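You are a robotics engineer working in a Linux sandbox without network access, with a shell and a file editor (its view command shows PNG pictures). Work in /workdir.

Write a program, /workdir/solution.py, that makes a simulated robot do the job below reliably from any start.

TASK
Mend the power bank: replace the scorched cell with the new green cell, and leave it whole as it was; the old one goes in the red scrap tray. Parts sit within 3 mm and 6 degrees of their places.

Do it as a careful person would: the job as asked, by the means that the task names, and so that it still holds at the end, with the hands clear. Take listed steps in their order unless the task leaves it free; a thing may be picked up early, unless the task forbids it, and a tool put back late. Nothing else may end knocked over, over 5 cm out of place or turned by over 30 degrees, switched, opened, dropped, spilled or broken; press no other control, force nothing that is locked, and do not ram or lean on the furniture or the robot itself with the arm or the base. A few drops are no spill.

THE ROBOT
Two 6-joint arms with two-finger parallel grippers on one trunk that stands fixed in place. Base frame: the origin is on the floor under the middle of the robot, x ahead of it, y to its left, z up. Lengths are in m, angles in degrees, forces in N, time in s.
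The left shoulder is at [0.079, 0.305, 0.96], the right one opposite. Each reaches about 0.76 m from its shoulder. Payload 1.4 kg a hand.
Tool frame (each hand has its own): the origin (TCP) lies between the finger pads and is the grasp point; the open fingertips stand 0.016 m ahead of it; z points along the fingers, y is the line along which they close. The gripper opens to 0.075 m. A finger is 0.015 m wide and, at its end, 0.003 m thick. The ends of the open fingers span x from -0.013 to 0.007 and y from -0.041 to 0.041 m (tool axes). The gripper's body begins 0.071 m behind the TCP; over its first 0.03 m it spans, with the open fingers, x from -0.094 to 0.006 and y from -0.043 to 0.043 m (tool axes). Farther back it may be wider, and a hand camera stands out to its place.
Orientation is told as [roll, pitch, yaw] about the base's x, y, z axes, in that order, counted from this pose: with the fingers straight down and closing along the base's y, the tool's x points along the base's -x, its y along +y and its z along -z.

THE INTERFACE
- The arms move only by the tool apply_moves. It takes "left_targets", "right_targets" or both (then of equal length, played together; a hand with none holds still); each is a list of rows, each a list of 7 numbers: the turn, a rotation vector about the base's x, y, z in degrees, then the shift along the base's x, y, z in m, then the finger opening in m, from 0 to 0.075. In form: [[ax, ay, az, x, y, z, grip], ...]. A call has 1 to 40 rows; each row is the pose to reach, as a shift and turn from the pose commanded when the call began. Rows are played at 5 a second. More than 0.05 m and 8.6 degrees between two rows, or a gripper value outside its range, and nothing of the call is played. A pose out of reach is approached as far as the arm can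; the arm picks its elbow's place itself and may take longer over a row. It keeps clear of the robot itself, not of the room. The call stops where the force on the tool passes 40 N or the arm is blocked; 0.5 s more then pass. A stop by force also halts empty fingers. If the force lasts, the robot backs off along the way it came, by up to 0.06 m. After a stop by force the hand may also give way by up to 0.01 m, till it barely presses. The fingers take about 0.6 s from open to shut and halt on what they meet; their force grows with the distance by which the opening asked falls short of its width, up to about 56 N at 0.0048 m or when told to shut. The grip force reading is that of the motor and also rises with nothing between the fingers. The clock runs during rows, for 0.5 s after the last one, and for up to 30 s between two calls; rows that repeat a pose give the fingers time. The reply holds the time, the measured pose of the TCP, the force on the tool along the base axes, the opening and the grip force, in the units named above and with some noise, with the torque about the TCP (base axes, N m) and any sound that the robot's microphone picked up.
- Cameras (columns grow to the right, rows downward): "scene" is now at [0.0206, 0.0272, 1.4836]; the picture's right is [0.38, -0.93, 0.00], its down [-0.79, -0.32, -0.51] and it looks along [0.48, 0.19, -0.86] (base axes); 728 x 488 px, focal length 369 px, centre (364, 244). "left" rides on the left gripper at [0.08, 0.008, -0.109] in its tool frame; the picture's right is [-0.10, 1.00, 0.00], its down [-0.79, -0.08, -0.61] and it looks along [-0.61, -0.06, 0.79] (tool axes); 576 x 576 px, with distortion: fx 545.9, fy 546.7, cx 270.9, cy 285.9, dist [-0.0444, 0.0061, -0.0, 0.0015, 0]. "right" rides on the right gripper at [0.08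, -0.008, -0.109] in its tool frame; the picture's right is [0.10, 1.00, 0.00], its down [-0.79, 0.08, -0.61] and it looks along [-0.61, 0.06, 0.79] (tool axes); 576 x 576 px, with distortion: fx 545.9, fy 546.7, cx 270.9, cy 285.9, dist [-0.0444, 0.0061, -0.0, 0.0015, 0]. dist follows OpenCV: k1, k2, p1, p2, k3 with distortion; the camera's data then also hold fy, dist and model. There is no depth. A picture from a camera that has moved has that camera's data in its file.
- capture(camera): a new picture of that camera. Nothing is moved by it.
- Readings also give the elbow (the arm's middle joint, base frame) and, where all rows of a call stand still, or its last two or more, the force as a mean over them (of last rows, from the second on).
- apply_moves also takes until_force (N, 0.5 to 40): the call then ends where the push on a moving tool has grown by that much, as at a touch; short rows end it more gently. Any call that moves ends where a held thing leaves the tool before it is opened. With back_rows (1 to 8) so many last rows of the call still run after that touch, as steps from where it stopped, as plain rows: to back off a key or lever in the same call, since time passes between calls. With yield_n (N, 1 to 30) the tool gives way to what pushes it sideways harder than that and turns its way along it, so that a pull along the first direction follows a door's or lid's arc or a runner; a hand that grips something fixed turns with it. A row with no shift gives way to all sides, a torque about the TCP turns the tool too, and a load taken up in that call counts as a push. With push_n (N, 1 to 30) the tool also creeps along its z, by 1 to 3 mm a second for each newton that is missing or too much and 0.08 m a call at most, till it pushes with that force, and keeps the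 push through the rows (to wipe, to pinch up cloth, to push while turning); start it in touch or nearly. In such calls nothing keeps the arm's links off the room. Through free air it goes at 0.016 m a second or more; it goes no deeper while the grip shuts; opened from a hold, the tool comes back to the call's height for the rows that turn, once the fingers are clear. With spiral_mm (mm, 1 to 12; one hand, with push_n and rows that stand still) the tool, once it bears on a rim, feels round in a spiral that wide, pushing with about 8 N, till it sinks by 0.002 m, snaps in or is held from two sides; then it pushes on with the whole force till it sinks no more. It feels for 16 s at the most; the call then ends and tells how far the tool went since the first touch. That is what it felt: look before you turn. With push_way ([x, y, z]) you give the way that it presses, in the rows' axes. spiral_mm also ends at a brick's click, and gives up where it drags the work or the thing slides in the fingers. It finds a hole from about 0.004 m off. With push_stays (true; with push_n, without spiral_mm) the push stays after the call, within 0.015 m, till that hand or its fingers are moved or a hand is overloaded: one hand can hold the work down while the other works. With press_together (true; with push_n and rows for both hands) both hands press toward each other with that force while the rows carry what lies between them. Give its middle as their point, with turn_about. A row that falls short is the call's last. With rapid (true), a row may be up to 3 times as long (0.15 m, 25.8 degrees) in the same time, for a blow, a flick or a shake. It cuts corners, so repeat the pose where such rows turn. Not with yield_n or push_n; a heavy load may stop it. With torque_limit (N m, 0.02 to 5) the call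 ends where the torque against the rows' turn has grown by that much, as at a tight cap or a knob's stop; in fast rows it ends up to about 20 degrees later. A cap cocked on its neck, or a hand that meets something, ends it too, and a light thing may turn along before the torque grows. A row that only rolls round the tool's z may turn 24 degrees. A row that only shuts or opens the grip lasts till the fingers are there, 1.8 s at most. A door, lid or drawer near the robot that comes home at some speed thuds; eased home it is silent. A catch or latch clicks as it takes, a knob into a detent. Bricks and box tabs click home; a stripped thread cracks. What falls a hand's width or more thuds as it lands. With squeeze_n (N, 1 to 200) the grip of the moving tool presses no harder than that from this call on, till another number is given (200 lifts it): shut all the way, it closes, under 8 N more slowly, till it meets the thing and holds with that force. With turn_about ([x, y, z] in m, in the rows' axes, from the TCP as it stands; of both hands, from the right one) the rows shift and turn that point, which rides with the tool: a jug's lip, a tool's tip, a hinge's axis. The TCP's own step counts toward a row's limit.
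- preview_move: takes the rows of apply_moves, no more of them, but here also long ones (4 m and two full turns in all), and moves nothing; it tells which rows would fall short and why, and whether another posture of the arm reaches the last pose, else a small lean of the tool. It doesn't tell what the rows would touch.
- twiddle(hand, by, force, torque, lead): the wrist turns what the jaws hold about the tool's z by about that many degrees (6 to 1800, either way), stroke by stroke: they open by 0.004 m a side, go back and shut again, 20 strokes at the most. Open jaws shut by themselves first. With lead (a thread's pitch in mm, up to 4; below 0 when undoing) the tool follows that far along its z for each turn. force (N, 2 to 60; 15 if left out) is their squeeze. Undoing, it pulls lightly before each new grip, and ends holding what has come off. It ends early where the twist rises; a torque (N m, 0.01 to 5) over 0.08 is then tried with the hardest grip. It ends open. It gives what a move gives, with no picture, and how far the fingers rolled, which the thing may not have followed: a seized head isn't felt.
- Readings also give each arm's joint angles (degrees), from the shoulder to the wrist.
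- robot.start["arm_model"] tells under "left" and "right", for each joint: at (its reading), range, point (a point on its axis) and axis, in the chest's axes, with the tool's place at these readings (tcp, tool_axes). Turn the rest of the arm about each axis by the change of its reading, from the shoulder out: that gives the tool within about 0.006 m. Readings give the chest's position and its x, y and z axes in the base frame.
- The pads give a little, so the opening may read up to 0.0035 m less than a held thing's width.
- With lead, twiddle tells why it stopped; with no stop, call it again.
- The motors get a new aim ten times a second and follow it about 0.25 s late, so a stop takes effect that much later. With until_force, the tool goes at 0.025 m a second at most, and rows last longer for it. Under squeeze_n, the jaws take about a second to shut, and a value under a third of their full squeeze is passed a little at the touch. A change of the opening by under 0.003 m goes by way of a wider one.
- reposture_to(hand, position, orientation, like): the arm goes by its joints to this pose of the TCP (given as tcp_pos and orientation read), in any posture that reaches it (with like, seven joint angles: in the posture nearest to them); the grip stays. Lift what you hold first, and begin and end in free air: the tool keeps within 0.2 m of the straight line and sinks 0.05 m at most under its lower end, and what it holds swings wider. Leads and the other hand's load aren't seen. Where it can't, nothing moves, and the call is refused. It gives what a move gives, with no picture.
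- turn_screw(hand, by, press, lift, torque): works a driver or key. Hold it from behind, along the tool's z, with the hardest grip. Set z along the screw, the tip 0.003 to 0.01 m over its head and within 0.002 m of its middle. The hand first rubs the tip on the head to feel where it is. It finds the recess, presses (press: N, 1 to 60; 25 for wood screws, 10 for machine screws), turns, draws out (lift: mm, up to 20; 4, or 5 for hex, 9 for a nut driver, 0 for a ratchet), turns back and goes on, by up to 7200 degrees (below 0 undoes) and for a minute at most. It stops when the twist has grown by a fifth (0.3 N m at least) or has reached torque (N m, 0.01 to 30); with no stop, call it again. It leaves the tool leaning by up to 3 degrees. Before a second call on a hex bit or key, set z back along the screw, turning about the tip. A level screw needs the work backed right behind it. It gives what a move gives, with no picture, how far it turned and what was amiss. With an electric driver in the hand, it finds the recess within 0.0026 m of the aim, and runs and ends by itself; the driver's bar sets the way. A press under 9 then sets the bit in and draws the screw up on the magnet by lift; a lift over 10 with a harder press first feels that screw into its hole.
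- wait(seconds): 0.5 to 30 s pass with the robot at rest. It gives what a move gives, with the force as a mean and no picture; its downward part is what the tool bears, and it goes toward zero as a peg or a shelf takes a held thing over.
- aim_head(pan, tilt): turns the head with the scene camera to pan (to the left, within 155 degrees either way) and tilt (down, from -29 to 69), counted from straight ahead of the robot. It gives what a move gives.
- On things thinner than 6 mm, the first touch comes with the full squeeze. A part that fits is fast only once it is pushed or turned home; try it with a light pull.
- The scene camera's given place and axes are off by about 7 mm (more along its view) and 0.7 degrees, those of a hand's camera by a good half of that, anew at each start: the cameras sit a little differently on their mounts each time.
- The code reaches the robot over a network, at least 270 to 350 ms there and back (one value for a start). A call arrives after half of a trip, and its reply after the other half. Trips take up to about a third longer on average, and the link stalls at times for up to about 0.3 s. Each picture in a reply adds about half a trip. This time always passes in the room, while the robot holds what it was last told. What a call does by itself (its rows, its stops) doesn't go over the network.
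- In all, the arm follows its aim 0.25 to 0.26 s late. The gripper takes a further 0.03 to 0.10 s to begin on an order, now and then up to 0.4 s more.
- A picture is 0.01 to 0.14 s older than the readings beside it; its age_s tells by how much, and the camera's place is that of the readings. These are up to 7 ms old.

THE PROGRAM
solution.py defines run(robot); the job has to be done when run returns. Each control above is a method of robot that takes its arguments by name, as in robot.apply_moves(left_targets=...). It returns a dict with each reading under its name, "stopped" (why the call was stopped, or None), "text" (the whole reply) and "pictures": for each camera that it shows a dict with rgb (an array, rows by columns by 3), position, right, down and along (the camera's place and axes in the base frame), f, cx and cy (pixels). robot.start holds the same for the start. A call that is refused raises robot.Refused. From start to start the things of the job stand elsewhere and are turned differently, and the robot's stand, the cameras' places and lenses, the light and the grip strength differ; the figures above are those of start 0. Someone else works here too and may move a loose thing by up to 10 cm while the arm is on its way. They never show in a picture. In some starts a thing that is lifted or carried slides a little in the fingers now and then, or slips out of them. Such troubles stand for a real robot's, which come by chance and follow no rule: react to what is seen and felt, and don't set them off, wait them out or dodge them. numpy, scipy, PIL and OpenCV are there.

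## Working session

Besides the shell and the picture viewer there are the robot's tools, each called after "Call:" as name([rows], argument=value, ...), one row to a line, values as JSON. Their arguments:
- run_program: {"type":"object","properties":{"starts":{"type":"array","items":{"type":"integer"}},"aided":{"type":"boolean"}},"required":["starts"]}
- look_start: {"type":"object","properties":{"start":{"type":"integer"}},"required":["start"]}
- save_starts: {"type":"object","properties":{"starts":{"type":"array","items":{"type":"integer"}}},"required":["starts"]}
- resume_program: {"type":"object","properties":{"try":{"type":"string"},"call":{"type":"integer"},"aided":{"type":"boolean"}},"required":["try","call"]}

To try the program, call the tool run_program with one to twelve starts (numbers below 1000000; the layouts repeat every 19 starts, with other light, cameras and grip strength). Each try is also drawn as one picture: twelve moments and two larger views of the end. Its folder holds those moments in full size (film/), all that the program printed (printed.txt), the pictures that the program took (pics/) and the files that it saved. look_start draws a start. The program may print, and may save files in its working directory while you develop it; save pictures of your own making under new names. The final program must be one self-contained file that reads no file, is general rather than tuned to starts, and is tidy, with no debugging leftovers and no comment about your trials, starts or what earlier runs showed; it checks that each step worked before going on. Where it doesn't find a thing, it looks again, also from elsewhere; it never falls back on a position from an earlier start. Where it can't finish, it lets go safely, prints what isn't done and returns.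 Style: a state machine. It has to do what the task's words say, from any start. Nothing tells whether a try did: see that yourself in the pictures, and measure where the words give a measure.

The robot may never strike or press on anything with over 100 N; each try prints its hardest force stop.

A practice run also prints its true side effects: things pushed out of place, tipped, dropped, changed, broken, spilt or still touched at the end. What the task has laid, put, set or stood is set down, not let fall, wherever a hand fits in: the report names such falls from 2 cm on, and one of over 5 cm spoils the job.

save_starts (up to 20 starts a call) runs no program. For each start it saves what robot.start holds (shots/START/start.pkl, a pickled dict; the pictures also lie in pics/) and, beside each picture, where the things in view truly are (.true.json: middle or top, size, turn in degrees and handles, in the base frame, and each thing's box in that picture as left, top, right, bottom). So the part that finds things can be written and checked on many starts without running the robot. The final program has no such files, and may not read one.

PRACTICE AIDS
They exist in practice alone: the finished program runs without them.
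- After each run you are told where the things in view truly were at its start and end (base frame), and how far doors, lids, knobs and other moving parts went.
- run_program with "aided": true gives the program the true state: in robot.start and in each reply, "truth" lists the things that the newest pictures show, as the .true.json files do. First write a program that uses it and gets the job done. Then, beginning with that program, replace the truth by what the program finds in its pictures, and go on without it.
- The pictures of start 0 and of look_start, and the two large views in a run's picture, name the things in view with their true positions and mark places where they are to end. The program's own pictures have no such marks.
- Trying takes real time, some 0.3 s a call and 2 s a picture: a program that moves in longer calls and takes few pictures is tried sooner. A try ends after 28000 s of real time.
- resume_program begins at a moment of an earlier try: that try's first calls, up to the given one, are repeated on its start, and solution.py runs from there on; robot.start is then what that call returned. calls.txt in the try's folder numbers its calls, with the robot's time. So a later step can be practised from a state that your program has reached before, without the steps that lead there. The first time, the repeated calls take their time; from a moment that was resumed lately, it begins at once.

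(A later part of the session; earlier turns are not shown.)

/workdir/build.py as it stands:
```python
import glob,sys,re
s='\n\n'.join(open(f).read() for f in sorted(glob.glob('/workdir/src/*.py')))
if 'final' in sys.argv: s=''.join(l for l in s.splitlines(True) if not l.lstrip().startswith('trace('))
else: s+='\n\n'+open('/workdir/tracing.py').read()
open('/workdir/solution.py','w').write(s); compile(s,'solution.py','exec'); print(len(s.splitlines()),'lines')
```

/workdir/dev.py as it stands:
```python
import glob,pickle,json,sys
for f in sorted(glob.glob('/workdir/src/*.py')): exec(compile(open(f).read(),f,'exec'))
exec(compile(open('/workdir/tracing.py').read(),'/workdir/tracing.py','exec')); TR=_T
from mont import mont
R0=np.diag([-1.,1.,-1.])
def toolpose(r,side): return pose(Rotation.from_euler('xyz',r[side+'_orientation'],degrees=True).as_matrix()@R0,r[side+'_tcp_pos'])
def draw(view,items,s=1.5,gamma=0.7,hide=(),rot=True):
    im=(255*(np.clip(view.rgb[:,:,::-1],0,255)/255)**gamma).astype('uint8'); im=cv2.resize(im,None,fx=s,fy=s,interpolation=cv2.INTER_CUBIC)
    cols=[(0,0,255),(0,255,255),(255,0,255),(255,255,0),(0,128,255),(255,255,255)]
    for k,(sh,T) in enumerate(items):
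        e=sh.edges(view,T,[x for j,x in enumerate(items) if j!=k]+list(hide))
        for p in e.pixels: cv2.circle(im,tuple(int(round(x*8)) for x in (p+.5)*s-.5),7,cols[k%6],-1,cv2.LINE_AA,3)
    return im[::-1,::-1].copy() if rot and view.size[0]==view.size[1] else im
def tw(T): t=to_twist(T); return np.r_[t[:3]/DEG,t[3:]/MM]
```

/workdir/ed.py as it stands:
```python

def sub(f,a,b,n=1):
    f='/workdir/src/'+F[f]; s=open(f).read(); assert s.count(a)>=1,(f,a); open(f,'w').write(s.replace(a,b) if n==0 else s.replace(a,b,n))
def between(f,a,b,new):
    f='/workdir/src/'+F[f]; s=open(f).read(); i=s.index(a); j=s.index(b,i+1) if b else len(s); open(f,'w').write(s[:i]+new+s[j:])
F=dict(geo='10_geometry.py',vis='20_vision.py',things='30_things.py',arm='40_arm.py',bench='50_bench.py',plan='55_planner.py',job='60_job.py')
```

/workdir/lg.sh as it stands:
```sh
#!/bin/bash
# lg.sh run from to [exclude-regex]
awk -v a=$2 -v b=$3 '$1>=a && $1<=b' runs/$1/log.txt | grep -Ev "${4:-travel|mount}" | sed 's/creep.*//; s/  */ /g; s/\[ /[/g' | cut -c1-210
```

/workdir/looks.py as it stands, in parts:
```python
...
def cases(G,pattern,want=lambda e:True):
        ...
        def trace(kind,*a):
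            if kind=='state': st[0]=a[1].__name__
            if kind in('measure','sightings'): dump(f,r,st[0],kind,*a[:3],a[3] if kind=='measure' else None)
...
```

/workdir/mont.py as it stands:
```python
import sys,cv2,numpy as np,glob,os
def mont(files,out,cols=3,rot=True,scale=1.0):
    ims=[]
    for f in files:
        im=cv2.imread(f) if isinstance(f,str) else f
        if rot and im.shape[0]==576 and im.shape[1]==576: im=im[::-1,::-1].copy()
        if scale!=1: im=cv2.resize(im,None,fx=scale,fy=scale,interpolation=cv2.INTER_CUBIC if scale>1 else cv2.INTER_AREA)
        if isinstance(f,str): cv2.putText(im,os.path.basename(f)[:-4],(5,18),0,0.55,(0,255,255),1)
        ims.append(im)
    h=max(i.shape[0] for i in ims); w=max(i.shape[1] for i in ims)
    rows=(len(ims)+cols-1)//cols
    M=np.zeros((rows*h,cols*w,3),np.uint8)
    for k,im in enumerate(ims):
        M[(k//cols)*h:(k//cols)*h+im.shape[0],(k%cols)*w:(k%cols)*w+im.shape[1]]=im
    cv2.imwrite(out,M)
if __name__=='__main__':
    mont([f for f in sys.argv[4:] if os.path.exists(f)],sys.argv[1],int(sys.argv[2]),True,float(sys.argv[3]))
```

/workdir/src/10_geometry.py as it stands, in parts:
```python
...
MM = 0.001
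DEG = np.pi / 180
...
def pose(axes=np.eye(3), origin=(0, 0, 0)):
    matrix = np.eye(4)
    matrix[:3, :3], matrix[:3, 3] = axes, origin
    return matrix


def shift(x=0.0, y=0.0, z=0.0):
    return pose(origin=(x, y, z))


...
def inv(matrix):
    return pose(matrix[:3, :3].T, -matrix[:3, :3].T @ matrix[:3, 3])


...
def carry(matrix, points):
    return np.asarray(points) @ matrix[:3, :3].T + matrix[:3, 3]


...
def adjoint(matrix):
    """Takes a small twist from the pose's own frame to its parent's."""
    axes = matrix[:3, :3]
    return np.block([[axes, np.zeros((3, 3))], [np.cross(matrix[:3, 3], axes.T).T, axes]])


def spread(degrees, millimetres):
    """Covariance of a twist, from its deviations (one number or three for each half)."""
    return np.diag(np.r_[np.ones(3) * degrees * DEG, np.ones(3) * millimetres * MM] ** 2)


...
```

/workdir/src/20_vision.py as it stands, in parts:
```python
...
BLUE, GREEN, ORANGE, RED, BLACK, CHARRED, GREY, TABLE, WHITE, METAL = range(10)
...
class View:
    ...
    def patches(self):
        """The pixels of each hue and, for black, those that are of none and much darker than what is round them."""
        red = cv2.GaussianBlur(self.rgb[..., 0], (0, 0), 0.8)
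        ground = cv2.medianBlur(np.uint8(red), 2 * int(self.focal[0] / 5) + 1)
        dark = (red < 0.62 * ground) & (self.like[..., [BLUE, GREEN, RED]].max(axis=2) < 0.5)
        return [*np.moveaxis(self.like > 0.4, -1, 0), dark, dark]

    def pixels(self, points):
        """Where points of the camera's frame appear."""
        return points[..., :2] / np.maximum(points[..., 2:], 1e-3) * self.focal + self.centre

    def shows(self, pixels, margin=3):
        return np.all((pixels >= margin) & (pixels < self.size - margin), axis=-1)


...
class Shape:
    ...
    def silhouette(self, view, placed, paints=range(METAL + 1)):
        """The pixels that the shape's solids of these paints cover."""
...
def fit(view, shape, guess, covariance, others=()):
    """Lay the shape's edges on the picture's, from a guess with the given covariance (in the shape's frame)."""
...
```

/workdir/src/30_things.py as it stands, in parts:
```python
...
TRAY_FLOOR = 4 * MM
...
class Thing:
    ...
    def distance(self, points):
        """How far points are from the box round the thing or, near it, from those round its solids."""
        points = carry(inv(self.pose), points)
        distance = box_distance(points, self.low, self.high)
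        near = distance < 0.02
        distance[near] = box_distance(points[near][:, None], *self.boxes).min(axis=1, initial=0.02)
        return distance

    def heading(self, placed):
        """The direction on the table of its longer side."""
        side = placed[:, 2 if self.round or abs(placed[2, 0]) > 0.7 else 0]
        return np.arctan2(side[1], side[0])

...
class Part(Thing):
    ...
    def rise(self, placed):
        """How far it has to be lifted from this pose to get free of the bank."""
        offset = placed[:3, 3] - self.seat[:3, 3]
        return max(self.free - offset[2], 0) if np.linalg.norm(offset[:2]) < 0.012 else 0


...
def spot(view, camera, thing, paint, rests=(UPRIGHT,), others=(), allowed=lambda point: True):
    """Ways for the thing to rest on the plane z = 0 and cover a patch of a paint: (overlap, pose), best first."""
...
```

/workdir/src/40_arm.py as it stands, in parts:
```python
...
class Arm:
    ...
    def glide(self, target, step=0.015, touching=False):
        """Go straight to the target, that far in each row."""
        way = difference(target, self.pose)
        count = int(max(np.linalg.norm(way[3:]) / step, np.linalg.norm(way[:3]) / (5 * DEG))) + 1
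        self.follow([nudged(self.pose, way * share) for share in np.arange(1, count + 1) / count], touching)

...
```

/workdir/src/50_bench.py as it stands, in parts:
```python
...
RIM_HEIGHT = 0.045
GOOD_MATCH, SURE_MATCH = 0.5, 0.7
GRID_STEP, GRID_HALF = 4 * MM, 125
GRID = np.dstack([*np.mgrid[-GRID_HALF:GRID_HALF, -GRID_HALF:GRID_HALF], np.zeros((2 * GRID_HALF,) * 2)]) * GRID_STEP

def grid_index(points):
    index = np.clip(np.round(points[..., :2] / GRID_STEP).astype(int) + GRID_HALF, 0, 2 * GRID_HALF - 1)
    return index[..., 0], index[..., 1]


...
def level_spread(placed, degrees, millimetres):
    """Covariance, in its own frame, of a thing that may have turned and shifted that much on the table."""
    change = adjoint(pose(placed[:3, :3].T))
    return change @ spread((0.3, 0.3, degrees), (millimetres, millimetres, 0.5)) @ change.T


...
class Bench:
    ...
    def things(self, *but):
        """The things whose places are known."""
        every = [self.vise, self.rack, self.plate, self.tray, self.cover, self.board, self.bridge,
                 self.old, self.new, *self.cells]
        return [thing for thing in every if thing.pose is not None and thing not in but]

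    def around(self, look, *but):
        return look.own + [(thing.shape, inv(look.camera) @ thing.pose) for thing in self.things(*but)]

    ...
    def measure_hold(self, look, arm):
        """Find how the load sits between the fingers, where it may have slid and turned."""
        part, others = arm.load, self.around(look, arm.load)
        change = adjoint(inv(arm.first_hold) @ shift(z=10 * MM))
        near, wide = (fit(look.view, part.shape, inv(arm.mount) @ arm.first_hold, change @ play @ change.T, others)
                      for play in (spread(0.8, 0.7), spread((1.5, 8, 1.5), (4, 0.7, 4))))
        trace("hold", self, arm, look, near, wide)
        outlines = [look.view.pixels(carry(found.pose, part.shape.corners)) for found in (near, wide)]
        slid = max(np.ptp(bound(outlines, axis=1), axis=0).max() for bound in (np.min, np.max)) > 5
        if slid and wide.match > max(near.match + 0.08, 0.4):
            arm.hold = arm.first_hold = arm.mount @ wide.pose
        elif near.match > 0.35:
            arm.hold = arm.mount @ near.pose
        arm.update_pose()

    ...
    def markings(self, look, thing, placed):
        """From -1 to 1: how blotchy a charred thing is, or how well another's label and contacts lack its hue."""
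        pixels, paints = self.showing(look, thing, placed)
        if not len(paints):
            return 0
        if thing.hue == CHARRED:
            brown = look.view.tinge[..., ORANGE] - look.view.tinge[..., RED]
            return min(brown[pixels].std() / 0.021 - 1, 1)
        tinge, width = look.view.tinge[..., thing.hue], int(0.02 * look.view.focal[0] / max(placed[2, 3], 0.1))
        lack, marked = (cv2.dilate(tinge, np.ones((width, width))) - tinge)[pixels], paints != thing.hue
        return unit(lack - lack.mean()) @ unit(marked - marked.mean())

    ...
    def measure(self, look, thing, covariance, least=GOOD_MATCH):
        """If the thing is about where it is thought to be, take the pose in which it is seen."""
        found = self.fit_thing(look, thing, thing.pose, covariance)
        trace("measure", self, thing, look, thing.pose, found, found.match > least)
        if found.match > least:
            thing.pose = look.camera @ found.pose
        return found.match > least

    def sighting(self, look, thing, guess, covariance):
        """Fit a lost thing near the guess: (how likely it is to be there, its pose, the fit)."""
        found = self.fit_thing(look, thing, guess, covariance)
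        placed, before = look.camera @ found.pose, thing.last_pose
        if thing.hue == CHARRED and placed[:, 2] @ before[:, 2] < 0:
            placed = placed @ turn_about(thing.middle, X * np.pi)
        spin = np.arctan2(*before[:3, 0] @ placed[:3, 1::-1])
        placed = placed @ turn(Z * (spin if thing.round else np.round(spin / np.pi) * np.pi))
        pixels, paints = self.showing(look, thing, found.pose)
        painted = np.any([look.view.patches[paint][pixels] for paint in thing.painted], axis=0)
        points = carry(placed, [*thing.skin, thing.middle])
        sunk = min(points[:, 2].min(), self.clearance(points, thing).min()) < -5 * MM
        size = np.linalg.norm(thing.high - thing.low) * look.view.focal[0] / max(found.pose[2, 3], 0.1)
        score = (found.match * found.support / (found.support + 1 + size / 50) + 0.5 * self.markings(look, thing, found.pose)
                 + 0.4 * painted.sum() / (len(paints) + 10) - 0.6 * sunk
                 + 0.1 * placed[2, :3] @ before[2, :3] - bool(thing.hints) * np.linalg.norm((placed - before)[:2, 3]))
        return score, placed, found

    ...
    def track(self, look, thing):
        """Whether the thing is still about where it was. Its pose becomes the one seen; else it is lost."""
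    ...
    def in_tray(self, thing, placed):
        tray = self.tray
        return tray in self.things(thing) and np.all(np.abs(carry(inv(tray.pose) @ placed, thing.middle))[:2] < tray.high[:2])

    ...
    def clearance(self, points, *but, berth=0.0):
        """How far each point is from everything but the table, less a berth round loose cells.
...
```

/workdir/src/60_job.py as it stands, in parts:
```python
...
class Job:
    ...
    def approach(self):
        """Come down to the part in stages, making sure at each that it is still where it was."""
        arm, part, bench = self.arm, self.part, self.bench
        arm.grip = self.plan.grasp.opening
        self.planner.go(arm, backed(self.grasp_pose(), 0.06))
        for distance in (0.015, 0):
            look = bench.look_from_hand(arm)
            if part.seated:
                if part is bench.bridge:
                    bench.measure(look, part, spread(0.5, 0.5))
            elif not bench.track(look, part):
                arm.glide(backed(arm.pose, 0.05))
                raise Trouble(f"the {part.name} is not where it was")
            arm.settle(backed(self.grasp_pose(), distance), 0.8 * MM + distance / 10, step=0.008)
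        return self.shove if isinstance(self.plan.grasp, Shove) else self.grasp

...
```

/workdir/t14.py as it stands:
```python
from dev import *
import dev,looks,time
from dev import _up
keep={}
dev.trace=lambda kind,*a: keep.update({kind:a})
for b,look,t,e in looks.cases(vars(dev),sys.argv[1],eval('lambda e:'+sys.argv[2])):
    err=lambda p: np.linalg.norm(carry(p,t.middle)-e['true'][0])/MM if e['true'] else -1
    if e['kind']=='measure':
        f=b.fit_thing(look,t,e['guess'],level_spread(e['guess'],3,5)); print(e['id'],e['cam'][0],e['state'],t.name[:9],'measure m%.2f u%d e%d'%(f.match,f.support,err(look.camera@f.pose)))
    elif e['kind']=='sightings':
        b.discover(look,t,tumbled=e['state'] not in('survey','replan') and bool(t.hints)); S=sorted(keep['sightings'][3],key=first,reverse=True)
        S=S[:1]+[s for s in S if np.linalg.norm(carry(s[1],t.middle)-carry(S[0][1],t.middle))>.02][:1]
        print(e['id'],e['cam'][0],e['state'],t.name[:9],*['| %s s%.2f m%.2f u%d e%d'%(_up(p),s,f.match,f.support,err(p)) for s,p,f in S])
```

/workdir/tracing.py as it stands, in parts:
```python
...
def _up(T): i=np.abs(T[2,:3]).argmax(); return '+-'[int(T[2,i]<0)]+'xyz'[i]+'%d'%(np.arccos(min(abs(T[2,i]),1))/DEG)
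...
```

```bash
cd /workdir && cp -r src old/src_ctx7 && cat > p.py <<'EOF'
from ed import *
between('bench','        part, others = arm.load, self.around(look, arm.load)','        trace("hold"','''        def held(play):
            return fit(look.view, part.shape, inv(arm.mount) @ arm.first_hold, change @ play @ change.T, others)

        part, others = arm.load, self.around(look, arm.load)
        change = adjoint(inv(arm.first_hold) @ shift(z=10 * MM))
        near, wide = held(spread(0.8, 0.7)), held(spread((1.5, 8, 1.5), (4, 0.7, 4)))
        if max(near.match, wide.match) < 0.6:
            far = held(spread((1, 8, 1), (4, 0.5, 8)))
            wide = far if far.match > wide.match + 0.08 else wide
''')
sub('bench','''        points = carry(placed, [*thing.skin, thing.middle])
        sunk = min(points[:, 2].min(), self.clearance(points, thing).min()) < -5 * MM
''','')
sub('bench','- 0.6 * sunk','- 0.6 * self.clashes(thing, placed)')
sub('bench','''    def sighting(self, look''','''    def clashes(self, thing, placed):
        """From 0 to 2: how clearly the thing would be inside the table or something else at that pose."""
        if isinstance(thing, Part) and thing.rise(placed):
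            return 0
        points, core = carry(placed, thing.skin), carry(placed, np.outer((0.3, 1, 1.7), thing.middle))
        return (int(min(points[:, 2].min(), self.clearance(points, thing).min()) < -5 * MM)
                + int(thing.round and min(other.distance(core).min() for other in self.things(thing)) < 3 * MM))

    def sighting(self, look''')
sub('job','''            elif not bench.track(look, part):
                arm.glide(backed''','''            elif not distance and arm.grip < 0.01:
                bench.measure(look, part, level_spread(part.pose, 1, 1))
            elif not bench.track(look, part):
                arm.glide(backed''')
EOF
PYTHONPATH=. python p.py && python build.py && export OMP_NUM_THREADS=1 OPENBLAS_NUM_THREADS=1 && ls runs | tail -14 && timeout 500 python t14.py 023_start87 "e['kind']=='sightings' and e['state']!='survey'" | head -30
```

```text
1984 lines
022_start148
022_start167
023_start57
023_start58
023_start59
023_start60
023_start62
023_start65
023_start69
023_start71
023_start72
023_start86
023_start87
023_start94
023/87/13 s search new cell
023/87/15 l search new cell | +z0 s1.57 m0.81 u81 e1
023/87/28 s replan new cell
023/87/107 s search scorched 
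023/87/109 l search scorched  | +z0 s0.99 m0.55 u11 e136
023/87/111 l approach scorched 
023/87/115 s search scorched 
023/87/117 l search scorched  | +z0 s1.09 m0.55 u12 e135 | +z6 s0.58 m0.76 u10 e135
023/87/119 l approach scorched 
023/87/123 s search scorched 
023/87/125 l search scorched 
023/87/127 l search scorched 
023/87/129 l search scorched 
023/87/133 l approach scorched  | -x32 s0.79 m0.51 u13 e150
023/87/151 l verify scorched  | +z0 s1.28 m0.67 u63 e40 | -y1 s1.01 m0.48 u21 e7
023/87/173 s take_stock contact b | +z0 s1.39 m0.70 u25 e1
023/87/175 s search new cell | +z2 s0.82 m0.81 u4 e44 | -z0 s0.73 m0.90 u5 e15
023/87/177 l search new cell | +z0 s1.41 m0.83 u56 e0 | -y0 s0.67 m0.54 u24 e36Traceback (most recent call last):
  File "/workdir/t14.py", line 11, in <module>
    b.discover(look,t,tumbled=e['state'] not in('survey','replan') and bool(t.hints)); S=sorted(keep['sightings'][3],key=first,reverse=True)
                                                                            ^^^^^^^
AttributeError: 'NoneType' object has no attribute 'hints'
```

```bash
cd /workdir && python mont.py v/a.png 3 0.6 runs/023_start87/f0109.jpg runs/023_start87/f0117.jpg runs/023_start87/f0151.jpg 2>&1 | tail -1; ./lg.sh 023_start87 100 135 'travel|mount| mv |vise'; cat looks.py
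```

```text
 105 measure scrap tray True 0.88 22 [-0.02 0. -0.55 0.51 -2.9 -0.21] mid [-18.34 -94.2 11.67] TRUE [-19.09 -94.05 12. ] yaw -17.0 tilt 0
 105 measure cover True 0.86 29 [0.15 -0.01 -0.02 -2.43 -0.57 -0.14] mid [143.36 -169.53 40.89] TRUE [144.25 -166.88 39. ] yaw 0.0 tilt 0
 105 measure charging board True 0.72 23 [0.05 0. -0.21 0.53 -3.53 -0.11] mid [-158.17 80.72 9.2 ] TRUE [-158.39 84.85 8. ] yaw 0.0 tilt 0
 105 measure contact bridge True 0.71 26 [0.01 0. 0.06 1.35 -0.37 0.01] mid [-189.57 1.2 5.41] TRUE [-190.21 2.12 4. ] yaw 0.0 tilt 0
 105 measure new cell True 0.82 6 [0.01 -0. -0. 0.26 1.24 0.05] mid [-9.55 92.67 32.19] TRUE [-10.61 92.63 33. ] yaw -36.0 tilt 0
 105 == next_step scorched cell in the scrap tray cpu 31
 105 == search scorched cell in the scrap tray cpu 31
 107 sightings scorched cell TRUE [-35.36 -120.21 13. ] yaw -107.0 tilt 90
 109 sightings scorched cell | +z0 s0.59 m0.55 [8. 3. 53.] TRUE [-35.36 -120.21 13. ] yaw -107.0 tilt 90
 109 == next_step scorched cell in the scrap tray cpu 34
 109 == choose scorched cell in the scrap tray cpu 34
 109 plan scorched cell 4.42 left tool z [0.26 -0. -0.97] at [-4.98 0. 63.99] goal +z0 [-0. 0. 3. -18. -94. 4.]
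 109 == approach scorched cell in the scrap tray cpu 34
 111 measure scorched cell False 0.43 21 [0.05 -0.05 -0.08 -10.91 2.61 -0.15] mid [-2.77 5.63 53.06] TRUE [-35.36 -120.21 13. ] yaw -107.0 tilt 90
 111 sightings scorched cell TRUE [-35.36 -120.21 13. ] yaw -107.0 tilt 90
 112 TROUBLE the scorched cell is not where it was
 112 == recover scorched cell in the scrap tray cpu 37
 112 == next_step scorched cell in the scrap tray cpu 37
 112 == search scorched cell in the scrap tray cpu 37
 115 sightings scorched cell TRUE [-35.36 -120.21 13. ] yaw -107.0 tilt 90
 117 sightings scorched cell | +z0 s0.69 m0.55 [11. 0. 53.] TRUE [-35.36 -120.21 13. ] yaw -107.0 tilt 90
 117 == next_step scorched cell in the scrap tray cpu 42
 117 == choose scorched cell in the scrap tray cpu 42
 117 plan scorched cell 2.88 left tool z [0.42 0. -0.91] at [-6.46 0. 64.69] goal +z0 [-0. 0. 3. -18. -94. 4.]
 117 == approach scorched cell in the scrap tray cpu 42
 119 measure scorched cell False 0.46 17 [0.15 0.06 0.44 24.68 -0.16 0.51] mid [36.12 -0.12 53.82] TRUE [-35.36 -120.21 13. ] yaw -107.0 tilt 90
 119 sightings scorched cell | +z0 s0.79 m0.67 [29. 0. 54.] | -y1 s0.65 m0.49 [124. -153. 9.] TRUE [-35.36 -120.21 13. ] yaw -107.0 tilt 90
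 120 TROUBLE the scorched cell is not where it was
 120 == recover scorched cell in the scrap tray cpu 46
 120 == next_step scorched cell in the scrap tray cpu 46
 120 == search scorched cell in the scrap tray cpu 46
 123 sightings scorched cell | +z0 s0.62 m0.67 [31. 0. 54.] TRUE [-35.36 -120.21 13. ] yaw -107.0 tilt 90
 125 sightings scorched cell TRUE [-35.36 -120.21 13. ] yaw -107.0 tilt 90
 127 sightings scorched cell TRUE [-35.36 -120.21 13. ] yaw -107.0 tilt 90
 129 sightings scorched cell | +z0 s0.57 m0.91 [28. -0. 54.] | +z0 s0.57 m0.91 [29. -0. 54.] TRUE [-35.36 -120.21 13. ] yaw -107.0 tilt 90
 129 == next_step scorched cell in the scrap tray cpu 58
 129 == choose scorched cell in the scrap tray cpu 58
 129 plan scorched cell 2.12 left tool z [0.26 0. -0.97] at [-4.98 0. 63.99] goal +z0 [-0. 0. 3. -18. -94. 4.]
 129 == approach scorched cell in the scrap tray cpu 63
 131 measure scorched cell True 0.73 50 [-0.08 0.01 -0.21 1.63 0.32 0.09] mid [30.11 -0. 53.79] TRUE [-35.36 -120.21 13. ] yaw -107.0 tilt 90
 133 measure scorched cell False 0.66 55 [-0.05 0.04 -0.17 -0.5 0.11 -0.15] mid [29.64 0.13 53.63] TRUE [-35.36 -120.21 13. ] yaw -107.0 tilt 90
 133 sightings scorched cell | +z0 s0.83 m0.67 [29. 0. 54.] | -x32 s0.80 m0.51 [115. -146. 18.] TRUE [-35.36 -120.21 13. ] yaw -107.0 tilt 90
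# dump (at run time or in a replay) and reload what a fit saw
import pickle,numpy as np
TH=('plate','tray','cover','board','bridge','old','new')
N={'cover':'blue cover','charging board':'charging board','contact bridge':'orange contact bridge','scorched cell':'scorched cell','new cell':'new green cell','scrap tray':'red scrap tray'}
def dump(f,robot,state,kind,b,t,look,guess=None):
    cam=list(robot.last['pictures'])[0] if robot.last.get('pictures') else None
    c=[x for x in robot.start.get('truth') or [] if x['name']=='blue cover']; u=[x for x in robot.last.get('truth') or [] if x['name']==N.get(t.name) and 'centre' in x]; true=None
    if c and u:
        a=np.radians(c[0]['yaw']); R=np.array([[np.cos(a),np.sin(a),0],[-np.sin(a),np.cos(a),0],[0,0,1]]); true=(R@(np.array(u[0]['centre'])-[*c[0]['centre'][:2],.73]),u[0]['yaw']-c[0]['yaw'],u[0]['tilt'])
    pickle.dump(dict(n=robot.n,cam=cam,state=state,kind=kind,name=t.name,camera=look.camera,doubt=look.doubt(np.eye(4)),guess=guess,true=true,bare=np.packbits(b.bare),inland=b.inland.astype('f2'),heights=b.heights.astype('f2'),cells=[c.seat for c in b.cells],
        things={k:{a:getattr(getattr(b,k),a) for a in('pose','last_pose','hints','seat','seated') if hasattr(getattr(b,k),a)} for k in TH},
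        arms=[{**{k:getattr(a,k) for k in('joints','gap','pose','mount','base','hold','first_hold')},'load':a.load and a.load.name} for a in b.arms]),f); f.flush()
def cases(G,pattern,want=lambda e:True):
    import glob,types,cv2
    def raw(p):
        with open(p,'rb') as f:
            while True:
                try: yield pickle.load(f)
                except EOFError: return
    for d in sorted(glob.glob(f'runs/{pattern}*/looks.pkl')):
        d=d[:-10]; D=[e for e in raw(d+'/looks.pkl') if e.update(id=d[5:8]+'/'+d.split('start')[1]+'/'+str(e['n'])) or want(e)]
        if not D: continue
        L=list(raw(d+'/rec.pkl'))
        def pics(n): return {k:{**p,'rgb':cv2.imdecode(p['rgb'],1)} for k,p in L[n][2]['pictures'].items()}
        b=G['Bench'](types.SimpleNamespace(start={**L[0][2],'pictures':pics(0)})); cells=b.cells; by={getattr(b,k).name:getattr(b,k) for k in TH}
        for e in D:
            for k,v in e['things'].items(): vars(getattr(b,k)).update(v)
            b.cells=[c for c in cells if any(np.allclose(c.seat,s) for s in e['cells'])]
            b.bare=np.unpackbits(e['bare'])[:62500].reshape(250,250)>0; b.inland=e['inland'].astype(float) if 'inland' in e else G['depth_within'](~b.bare); b.heights=e['heights'].astype(float)
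            for a,v in zip(b.arms,e['arms']): vars(a).update(v); a.load=by.get(a.load)
            view=G['View'](pics(e['n'])[e['cam']]); inv,adj=G['inv'],G['adjoint']
            if e['cam']=='scene': own=[(s,inv(e['camera'])@p) for a in b.arms for s,p in a.outline()]; doubt=lambda p,e=e:e['doubt']
            else: a=[a for a in b.arms if a.side==e['cam']][0]; own=[(G['hand_shape'](a.side,round(a.gap*2000)/2),inv(a.mount))]; doubt=lambda p,e=e:adj(inv(p))@e['doubt']@adj(inv(p)).T
            yield b,G['Look'](view,e['camera'],own,doubt),by.get(e['name']),e
if __name__=='__main__':
    import sys,types,io,contextlib
    from rec import *
    for p in sys.argv[1:]:
        m=types.ModuleType('sol'); sys.modules['sol']=m; G=m.__dict__
        exec(compile(open(p+'/solution.py').read(),'sol','exec'),G); r=Replay(p+'/rec.pkl'); f=open(p+'/looks.pkl','wb'); st=[None]
        def trace(kind,*a):
            if kind=='state': st[0]=a[1].__name__
            if kind in('measure','sightings'): dump(f,r,st[0],kind,*a[:3],a[3] if kind=='measure' else None)
        G['trace']=trace
        try:
            with contextlib.redirect_stdout(io.StringIO()): G['Job'](r).run()
        except End as e: print(p,e)
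```

View /workdir/v/a.png

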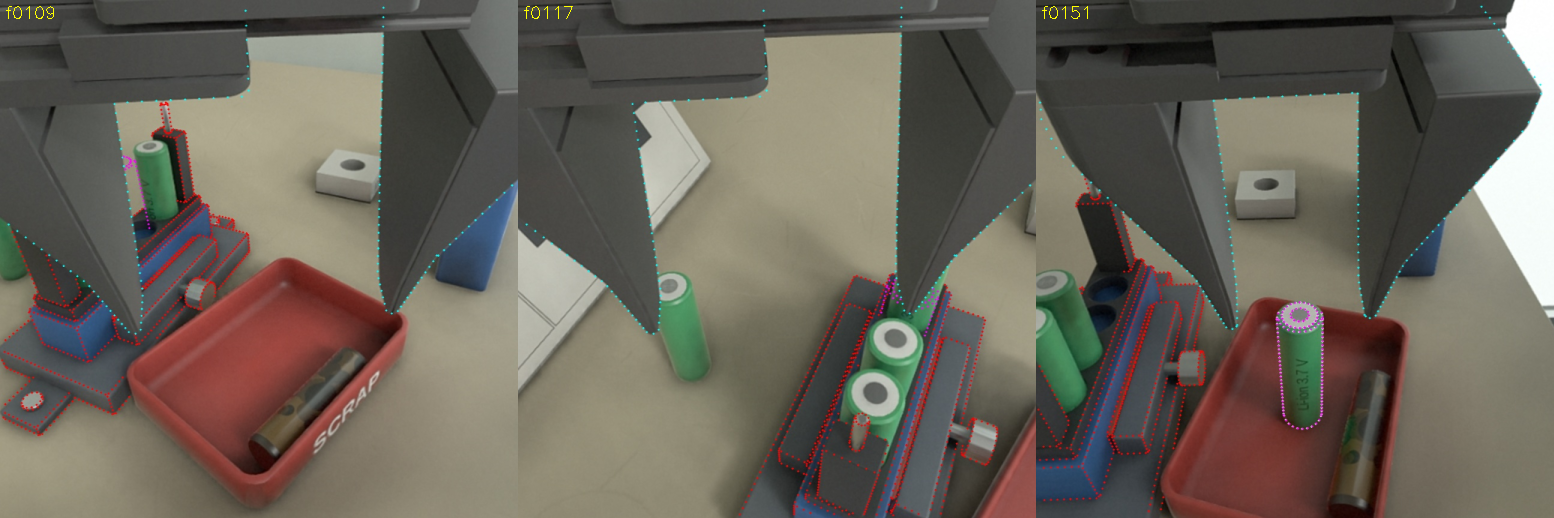

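```bash
cd /workdir && sed -n 1,75p src/20_vision.py; cat dev.py
```

```text
# ---------------------------------------------------------------------------
# Shapes, and fitting their edges to a picture
# ---------------------------------------------------------------------------

BLUE, GREEN, ORANGE, RED, BLACK, CHARRED, GREY, TABLE, WHITE, METAL = range(10)
HUES = np.array([(35, 75, 150), (45, 130, 70), (205, 110, 35), (135, 38, 32)], np.float32)


def chroma(rgb):
    red, green, blue = np.moveaxis(rgb, -1, 0)
    return np.stack([(red - green) * 0.87, blue - (red + green) / 2], -1) / (red + green + blue + 20)[..., None]


class View:
    """An undistorted picture, with how much each pixel is like each hue."""

    def __init__(self, picture):
        self.focal = np.array([picture["f"], picture.get("fy", picture["f"])], float)
        self.centre = np.array([picture["cx"], picture["cy"]], float)
        self.pose = pose(Rotation.from_matrix(np.column_stack(
            [picture["right"], picture["down"], picture["along"]])).as_matrix(), picture["position"])
        self.rgb = np.asarray(picture["rgb"], np.float32)
        self.size = np.array(self.rgb.shape[1::-1])
        if picture.get("dist") is not None:
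            lens = np.vstack([np.column_stack([np.diag(self.focal), self.centre]), Z])
            self.rgb = cv2.undistort(self.rgb, lens, np.array(picture["dist"], float))
        tint, hues = chroma(cv2.GaussianBlur(self.rgb, (0, 0), 0.8)), chroma(HUES)
        self.tinge = tint @ hues.T / np.sum(hues ** 2, axis=1)
        purity = unit(tint) @ unit(hues).T
        self.like = np.float32(np.clip(2.4 * self.tinge - 0.6, 0, 1) * np.clip((purity - 0.8) / 0.12, 0, 1))

    def patches(self):
        """The pixels of each hue and, for black, those that are of none and much darker than what is round them."""
        red = cv2.GaussianBlur(self.rgb[..., 0], (0, 0), 0.8)
        ground = cv2.medianBlur(np.uint8(red), 2 * int(self.focal[0] / 5) + 1)
        dark = (red < 0.62 * ground) & (self.like[..., [BLUE, GREEN, RED]].max(axis=2) < 0.5)
        return [*np.moveaxis(self.like > 0.4, -1, 0), dark, dark]

    def pixels(self, points):
        """Where points of the camera's frame appear."""
        return points[..., :2] / np.maximum(points[..., 2:], 1e-3) * self.focal + self.centre

    def shows(self, pixels, margin=3):
        return np.all((pixels >= margin) & (pixels < self.size - margin), axis=-1)


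def sample(image, pixels):
    pixels = pixels.astype(np.float32)
    return cv2.remap(image, pixels[..., 0], pixels[..., 1], cv2.INTER_LINEAR, borderMode=cv2.BORDER_REPLICATE)


class Solid(NamedTuple):
    """A convex body. Its edges are rounded by `bevel` and count by `trust` in a fit."""
    corners: np.ndarray
    paint: int
    bevel: float = 0.0
    trust: float = 1.0


def box(paint, size, heights, at=(0, 0), bevel=0.0, trust=1.0, radius=0.0):
    """An upright box, in millimetres, whose corners are rounded by `radius` as seen from above."""
    bend = [radius * (1 - np.array([np.cos(a), np.sin(a)])) for a in np.arange(4 if radius else 1) * 30 * DEG]
    corners = [(*(at + (np.divide(size, 2) - inset) * signs), z)
               for signs in itertools.product((-1, 1), repeat=2) for inset in bend for z in heights]
    return Solid(np.array(corners) * MM, paint, bevel * MM, trust)


def rod(paint, radius, heights, at=(0, 0), bevel=0.0, trust=1.0, order=(0, 1, 2)):
    sides = 24 if radius > 5 else 12
    radius *= 2 / (1 + np.cos(np.pi / sides))
    corners = [(at[0] + radius * np.cos(a), at[1] + radius * np.sin(a), z)
               for a in np.arange(sides) * 2 * np.pi / sides for z in heights]
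    return Solid(np.array(corners)[:, order] * MM, paint, bevel * MM, trust)

import glob,pickle,json,sys
for f in sorted(glob.glob('/workdir/src/*.py')): exec(compile(open(f).read(),f,'exec'))
exec(compile(open('/workdir/tracing.py').read(),'/workdir/tracing.py','exec')); TR=_T
from mont import mont
R0=np.diag([-1.,1.,-1.])
def toolpose(r,side): return pose(Rotation.from_euler('xyz',r[side+'_orientation'],degrees=True).as_matrix()@R0,r[side+'_tcp_pos'])
def draw(view,items,s=1.5,gamma=0.7,hide=(),rot=True):
    im=(255*(np.clip(view.rgb[:,:,::-1],0,255)/255)**gamma).astype('uint8'); im=cv2.resize(im,None,fx=s,fy=s,interpolation=cv2.INTER_CUBIC)
    cols=[(0,0,255),(0,255,255),(255,0,255),(255,255,0),(0,128,255),(255,255,255)]
    for k,(sh,T) in enumerate(items):
        e=sh.edges(view,T,[x for j,x in enumerate(items) if j!=k]+list(hide))
        for p in e.pixels: cv2.circle(im,tuple(int(round(x*8)) for x in (p+.5)*s-.5),7,cols[k%6],-1,cv2.LINE_AA,3)
    return im[::-1,::-1].copy() if rot and view.size[0]==view.size[1] else im
def tw(T): t=to_twist(T); return np.r_[t[:3]/DEG,t[3:]/MM]
```

```bash
cd /workdir && export OMP_NUM_THREADS=1 OPENBLAS_NUM_THREADS=1 && cat > t28.py <<'EOF'
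from dev import *
import dev,looks
dev.trace=lambda *a:None
ims=[]
for b,look,t,e in looks.cases(vars(dev),sys.argv[1],lambda e:e['kind']=='sightings' and e['name']=='scorched cell' and e['true'] and e['true'][2]>60):
    c=e['true'][0]; px=look.view.pixels(carry(inv(look.camera),c))
    if not look.view.shows(px,30): continue
    r=int(.06*look.view.focal[0]/carry(inv(look.camera),c)[2])
    v=look.view; P=np.dstack([v.patches[CHARRED]*255,v.patches[ORANGE]*255,v.patches[RED]*255]).astype('uint8')
    crop=lambda im:cv2.resize(cv2.getRectSubPix(im,(2*r,2*r),tuple(map(float,px))),(130,130))
    im=np.vstack([crop(v.rgb[:,:,::-1].astype('uint8')),crop(P)]); cv2.putText(im,e['id'][4:],(0,12),0,.4,(0,255,255)); ims.append(im)
print(len(ims)); ims=ims[::max(1,len(ims)//36+1)] if len(ims)>36 else ims
ims+=[0*ims[0]]*(-len(ims)%12)
cv2.imwrite('v/a.png',np.vstack([np.hstack(ims[i:i+12]) for i in range(0,len(ims),12)]))
EOF
python t28.py 023
```

```text
59
```

View /workdir/v/a.png

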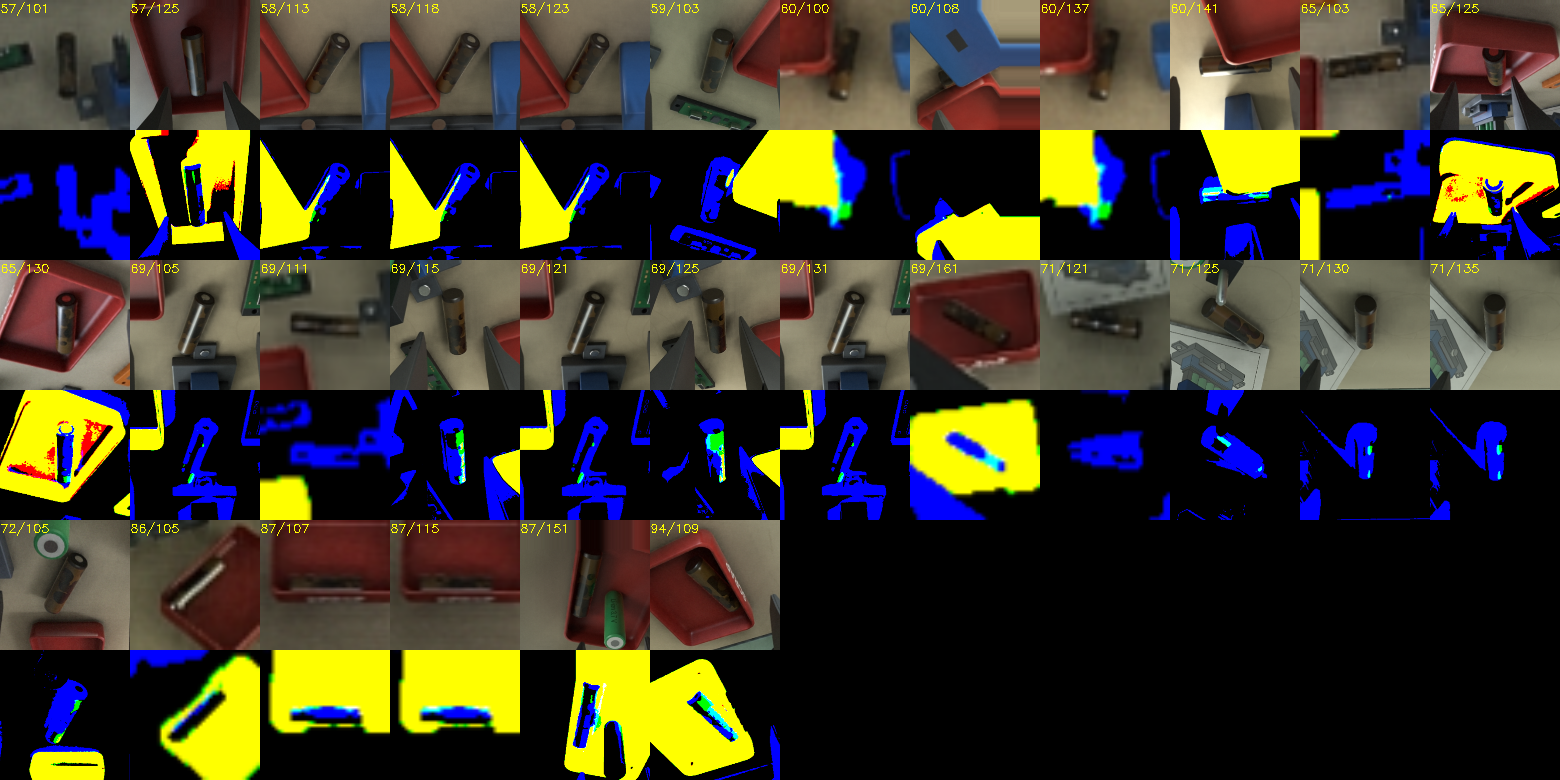

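```bash
cd /workdir && export OMP_NUM_THREADS=1 OPENBLAS_NUM_THREADS=1 && cat > t29.py <<'EOF'
from dev import *
import dev,looks
from dev import _up
dev.trace=lambda *a:None
for b,look,t,e in looks.cases(vars(dev),sys.argv[1],lambda e:e['kind']=='sightings' and str(e['n']) in sys.argv[2:]):
    print(e['id'],e['true'])
    for paint in t.painted:
      for o,p in spot(look.view,look.camera,t,paint,t.rests,b.around(look,t),lambda point:b.inland[grid_index(point)] < 0.05 + t.high[0])[:7]:
        g=shift(z=TRAY_FLOOR*b.in_tray(t,p))@p; s,q,f=b.sighting(look,t,g,level_spread(g,8,4))
        print(' o%.2f'%o,_up(p),(carry(p,t.middle)/MM).round(),round(t.heading(p)/DEG),'-> s%.2f m%.2f u%d'%(s,f.match,f.support),(carry(q,t.middle)/MM).round(),round(t.heading(q)/DEG),'clash',b.clashes(t,q),'mark %.2f'%b.markings(look,t,f.pose))
EOF
python t29.py 023_start87 107 109 125 127 151
```

```text
023/87/107 (array([-0.04, -0.12,  0.01]), -107.0, 90)
 o0.94 +x0 [ -32. -116.    9.] -15 -> s0.39 m0.54 u4 [ -31. -113.   13.] -13 clash 0 mark -0.24
 o0.92 -x0 [ -34. -112.    9.] 165 -> s0.35 m0.54 u3 [ -31. -111.   13.] -17 clash 0 mark -0.24
 o0.70 +x0 [233. 463.   9.] -15 -> s-0.71 m0.77 u6 [232. 466.   9.] -11 clash 1 mark -0.60
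 o0.70 -x0 [233. 463.   9.] 165 -> s-0.76 m0.71 u6 [231. 466.   9.] -16 clash 1 mark -0.61
 o0.61 +x0 [468. 385.   9.] -90 -> s-0.63 m0.84 u4 [466. 386.   9.] -92 clash 1 mark -0.47
 o0.61 -x0 [468. 385.   9.] 90 -> s-0.61 m0.84 u6 [467. 386.   9.] -90 clash 1 mark -0.48
 o0.58 -x0 [173. -98.   9.] 150 -> s-0.25 m0.60 u6 [171. -98.   9.] -29 clash 1 mark -0.38
023/87/109 (array([-0.04, -0.12,  0.01]), -107.0, 90)
023/87/125 (array([-0.04, -0.12,  0.01]), -107.0, 90)
 o0.71 +x0 [  -1. -135.    9.] -15 -> s-0.63 m0.26 u5 [  -4. -146.   13.] -34 clash 1 mark -0.31
 o0.71 -x0 [  -1. -135.    9.] 165 -> s-0.42 m0.50 u8 [  -2. -138.   13.] -17 clash 1 mark -0.36
 o0.65 -x0 [ 463. -158.    9.] 90 -> s-0.45 m0.70 u11 [ 464. -157.    9.] -91 clash 1 mark -0.60
 o0.65 +x0 [ 463. -158.    9.] -90 -> s-0.33 m0.86 u11 [ 464. -156.    9.] -90 clash 1 mark -0.61
 o0.64 -x0 [ -6. -54.   9.] 165 -> s-0.38 m0.28 u8 [ -4. -53.  13.] -20 clash 1 mark -0.44
 o0.64 +x0 [ -6. -54.   9.] -15 -> s-0.45 m0.20 u6 [ -4. -55.  13.] -17 clash 1 mark -0.35
 o0.61 +x0 [159. -39.   9.] -15 -> s-0.41 m0.58 u7 [151. -37.   8.] 165 clash 1 mark -0.59
023/87/127 (array([-0.04, -0.12,  0.01]), -107.0, 90)
 o0.57 -x0 [ -2. -49.   9.] 150 -> s-0.93 m0.33 u9 [ -1. -50.   9.] -24 clash 2 mark -0.19
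 o0.57 +x0 [ -1. -49.   9.] -30 -> s-0.91 m0.26 u7 [ 13. -43.   9.] -23 clash 2 mark 0.10
 o0.42 +x0 [221. -78.   9.] -15 -> s-0.48 m0.56 u7 [223. -69.   9.] -4 clash 1 mark -0.53
 o0.41 -x0 [222. -78.   9.] 165 -> s-0.62 m0.41 u13 [221. -74.   9.] -17 clash 1 mark -0.69
 o0.39 -x0 [157. -76.   9.] 90 -> s-0.36 m0.54 u16 [158. -78.   9.] -85 clash 1 mark -0.39
 o0.39 +x0 [157. -76.   9.] -90 -> s-0.35 m0.55 u17 [158. -78.   9.] -84 clash 1 mark -0.39
 o0.38 +z0 [-20. -61.  33.] 0 -> s-0.13 m0.31 u24 [-18. -56.  37.] 63 clash 1 mark 0.08
023/87/151 (array([-0.04, -0.12,  0.01]), -107.0, 90)
 o0.81 +x0 [ -27. -119.    9.] -15 -> s1.01 m0.48 u21 [ -28. -122.   13.] 163 clash 0 mark 1.00
 o0.81 -x0 [ -27. -119.    9.] 165 -> s0.95 m0.40 u25 [ -33. -121.   13.] 163 clash 0 mark 1.00
 o0.75 +z0 [ -50. -114.   33.] 0 -> s0.92 m0.24 u25 [ -50. -112.   36.] 174 clash 0 mark 1.00
 o0.75 -z0 [ -50. -114.   33.] -90 -> s0.89 m0.23 u15 [ -50. -112.   36.] -154 clash 0 mark 1.00
 o0.60 +x0 [ -1. -89.   9.] -165 -> s0.80 m0.34 u27 [  8. -92.  13.] -176 clash 0 mark 1.00
 o0.60 -x0 [  2. -88.   9.] 15 -> s0.94 m0.51 u27 [ 10. -96.  13.] 177 clash 0 mark 1.00
 o0.58 +z0 [-26. -93.  33.] 0 -> s1.27 m0.66 u62 [-15. -94.  37.] -151 clash 0 mark 1.00
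```

```bash
cd /workdir && export OMP_NUM_THREADS=1 OPENBLAS_NUM_THREADS=1 && cat > t30.py <<'EOF'
from dev import *
import dev,looks
dev.trace=lambda *a:None
ims=[]
for b,look,t,e in looks.cases(vars(dev),sys.argv[1],lambda e:e['kind']=='sightings' and str(e['n']) in sys.argv[2:]):
    v=look.view; P=np.dstack([v.patches[CHARRED]*255,v.patches[ORANGE]*255,v.patches[RED]*255]).astype('uint8')
    ims.append(cv2.resize(np.vstack([v.rgb[:,:,::-1].astype('uint8'),P]),None,fx=.6,fy=.6))
cv2.imwrite('v/a.png',np.hstack(ims))
EOF
python t30.py 023_start87 109 125 151
```

```text
(no output)
```

View /workdir/v/a.png

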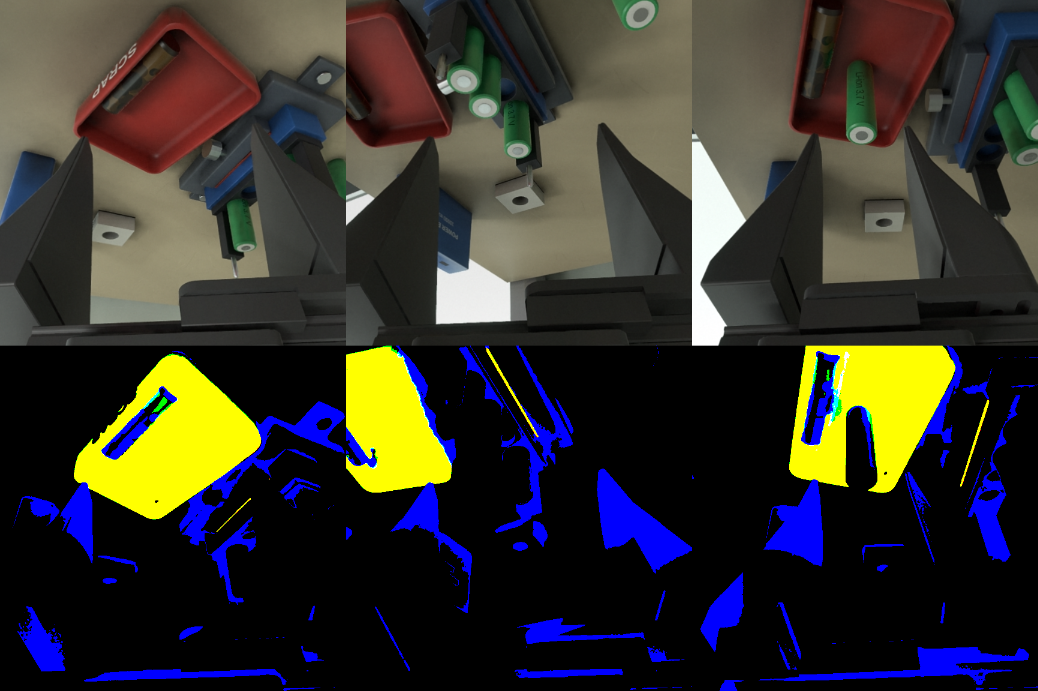

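```bash
cd /workdir && export OMP_NUM_THREADS=1 OPENBLAS_NUM_THREADS=1 && cat > p.py <<'EOF'
from ed import *
sub('bench','''            return min(brown[pixels].std() / 0.021 - 1, 1)
''','''            shown = len(paints) / min(np.count_nonzero(thing.shape.silhouette(look.view, placed)), SAMPLES)
            foreign = (look.view.patches[GREEN] | look.view.patches[BLUE])[pixels].mean()
            return min(brown[pixels].std() / 0.021 - 1, 4 * shown - 1, 1) - 3 * foreign
''')
sub('bench','[:4000]','[:SAMPLES]')
sub('bench','GOOD_MATCH, SURE_MATCH = 0.5, 0.7\n','GOOD_MATCH, SURE_MATCH = 0.5, 0.7\nSAMPLES = 4000\n')
sub('bench','''"""From -1 to 1: how blotchy a charred thing is, or how well''','''"""At most 1: how blotchy and brown a charred thing is, or how well''')
EOF
PYTHONPATH=. python p.py; sed -i "s/b.inland=e\['inland'\].astype(float) if 'inland' in e else G\['depth_within'\](~b.bare)/b.inland=e['inland'].astype(float) if 'inland' in e else np.where(np.linalg.norm(G['GRID'],axis=2)<.2,0,G['depth_within'](~b.bare))/" looks.py
(timeout 550 python t14.py 023_start[89] "e['kind']=='sightings' and e['name']=='scorched cell'" > v/1.txt &  timeout 550 python t14.py 023_start[5-7] "e['kind']=='sightings' and e['name']=='scorched cell' and e['n']<135" > v/2.txt; wait); cat v/1.txt v/2.txt | cut -c1-110 | sed 's/scorched//'
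```

```text
023/86/105 s search   | +y1 s0.72 m0.71 u6 e6
023/86/107 l search   | +y1 s0.83 m0.63 u23 e3 | -y19 s0.67 m0.71 u44 e18
023/87/107 s search  
023/87/109 l search  
023/87/111 l approach  
023/87/115 s search  
023/87/117 l search  
023/87/119 l approach  
023/87/123 s search  
023/87/125 l search  
023/87/127 l search  
023/87/129 l search  
023/87/133 l approach  
023/87/151 l verify   | -y1 s0.98 m0.48 u21 e7
023/94/107 s search   | +y0 s0.66 m0.52 u4 e4
023/94/109 l search   | +y0 s1.15 m0.62 u30 e8
023/57/101 s search   | -y0 s0.73 m0.97 u9 e1 | +z0 s0.71 m0.86 u7 e28
023/57/103 l search   | -y0 s0.87 m0.83 u51 e0
023/57/125 l verify   | +x0 s1.02 m0.55 u46 e0
023/58/111 s search   | -y0 s0.91 m0.92 u9 e1
023/58/113 r search   | -y0 s1.00 m0.78 u49 e2
023/58/116 s search   | -y0 s1.08 m0.92 u9 e1
023/58/118 r search   | -y0 s1.19 m0.80 u50 e3
023/58/121 s search   | -y0 s1.11 m0.91 u9 e0
023/58/123 r search   | -y0 s1.19 m0.80 u50 e4
023/59/101 s search   | +y0 s0.80 m0.89 u7 e2
023/59/103 l search   | -y0 s0.99 m0.78 u49 e1
023/59/125 l verify   | +x1 s1.23 m0.60 u52 e0
023/60/100 s search  
023/60/102 r search  
023/60/104 r search  
023/60/106 r search  
023/60/108 r search  
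023/60/110 r search  
023/60/112 r search  
023/60/114 r search  
023/60/116 r search  
023/60/118 r search   | -y0 s0.98 m0.84 u26 e1
023/60/133 l approach   | +x0 s1.11 m0.68 u36 e5
023/62/110 r verify   | +z0 s0.89 m0.56 u55 e2
023/65/103 s search   | +y1 s0.84 m0.91 u9 e1
023/65/105 l search   | +y2 s1.11 m0.76 u42 e3
023/65/125 l verify   | +x0 s0.87 m0.53 u25 e78 | +x0 s0.78 m0.64 u30 e5
023/65/128 s search  
023/65/130 l search   | +x0 s0.98 m0.52 u28 e5
023/69/103 s search   | -y4 s0.98 m0.96 u9 e1
023/69/105 l search   | -y4 s1.03 m0.80 u51 e2
023/69/107 l approach   | +x0 s1.35 m0.85 u62 e0 | +z1 s0.79 m0.55 u42 e34
023/69/111 s search   | +x0 s1.14 m0.95 u9 e1
023/69/113 l search   | +x0 s1.22 m0.79 u51 e2
023/69/115 l approach   | +x0 s1.37 m0.85 u62 e0 | +z0 s0.77 m0.51 u39 e34
023/69/119 s search   | +x0 s1.15 m0.95 u9 e1
023/69/121 l search   | +x0 s1.24 m0.81 u52 e2
023/69/123 l approach   | +x0 s1.19 m0.63 u63 e2 | +x0 s0.91 m0.52 u33 e22
023/69/125 l approach   | +x0 s1.54 m0.80 u74 e0
023/69/129 s search   | +x0 s1.15 m0.96 u9 e1
023/69/131 l search   | +x0 s1.23 m0.83 u52 e4
023/71/121 s search   | -y5 s0.64 m0.90 u9 e20
023/71/123 r search  
023/71/125 r search  
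023/71/128 s search   | +y2 s0.85 m0.88 u9 e40
023/71/130 r search   | +y2 s0.57 m0.78 u40 e0
023/71/133 s search   | +y2 s0.87 m0.89 u9 e48
023/72/103 s search   | +y0 s0.85 m0.91 u9 e0
023/72/105 r search   | -y0 s1.01 m0.87 u57 e2
023/72/127 r verify   | +x0 s0.92 m0.53 u43 e4
```

```bash
cd /workdir && export OMP_NUM_THREADS=1 OPENBLAS_NUM_THREADS=1 && sed -i "s/print(e\['id'\],e\['true'\])/print(e['id'],e['true'],'inland' in e,b.inland[grid_index(e['true'][0])])/; s/,lambda point:b.inland.*t.high\[0\])/)/" t29.py && python t29.py 023_start87 109
```

```text
023/87/109 (array([-0.04, -0.12,  0.01]), -107.0, 90) True 0.0263671875
```

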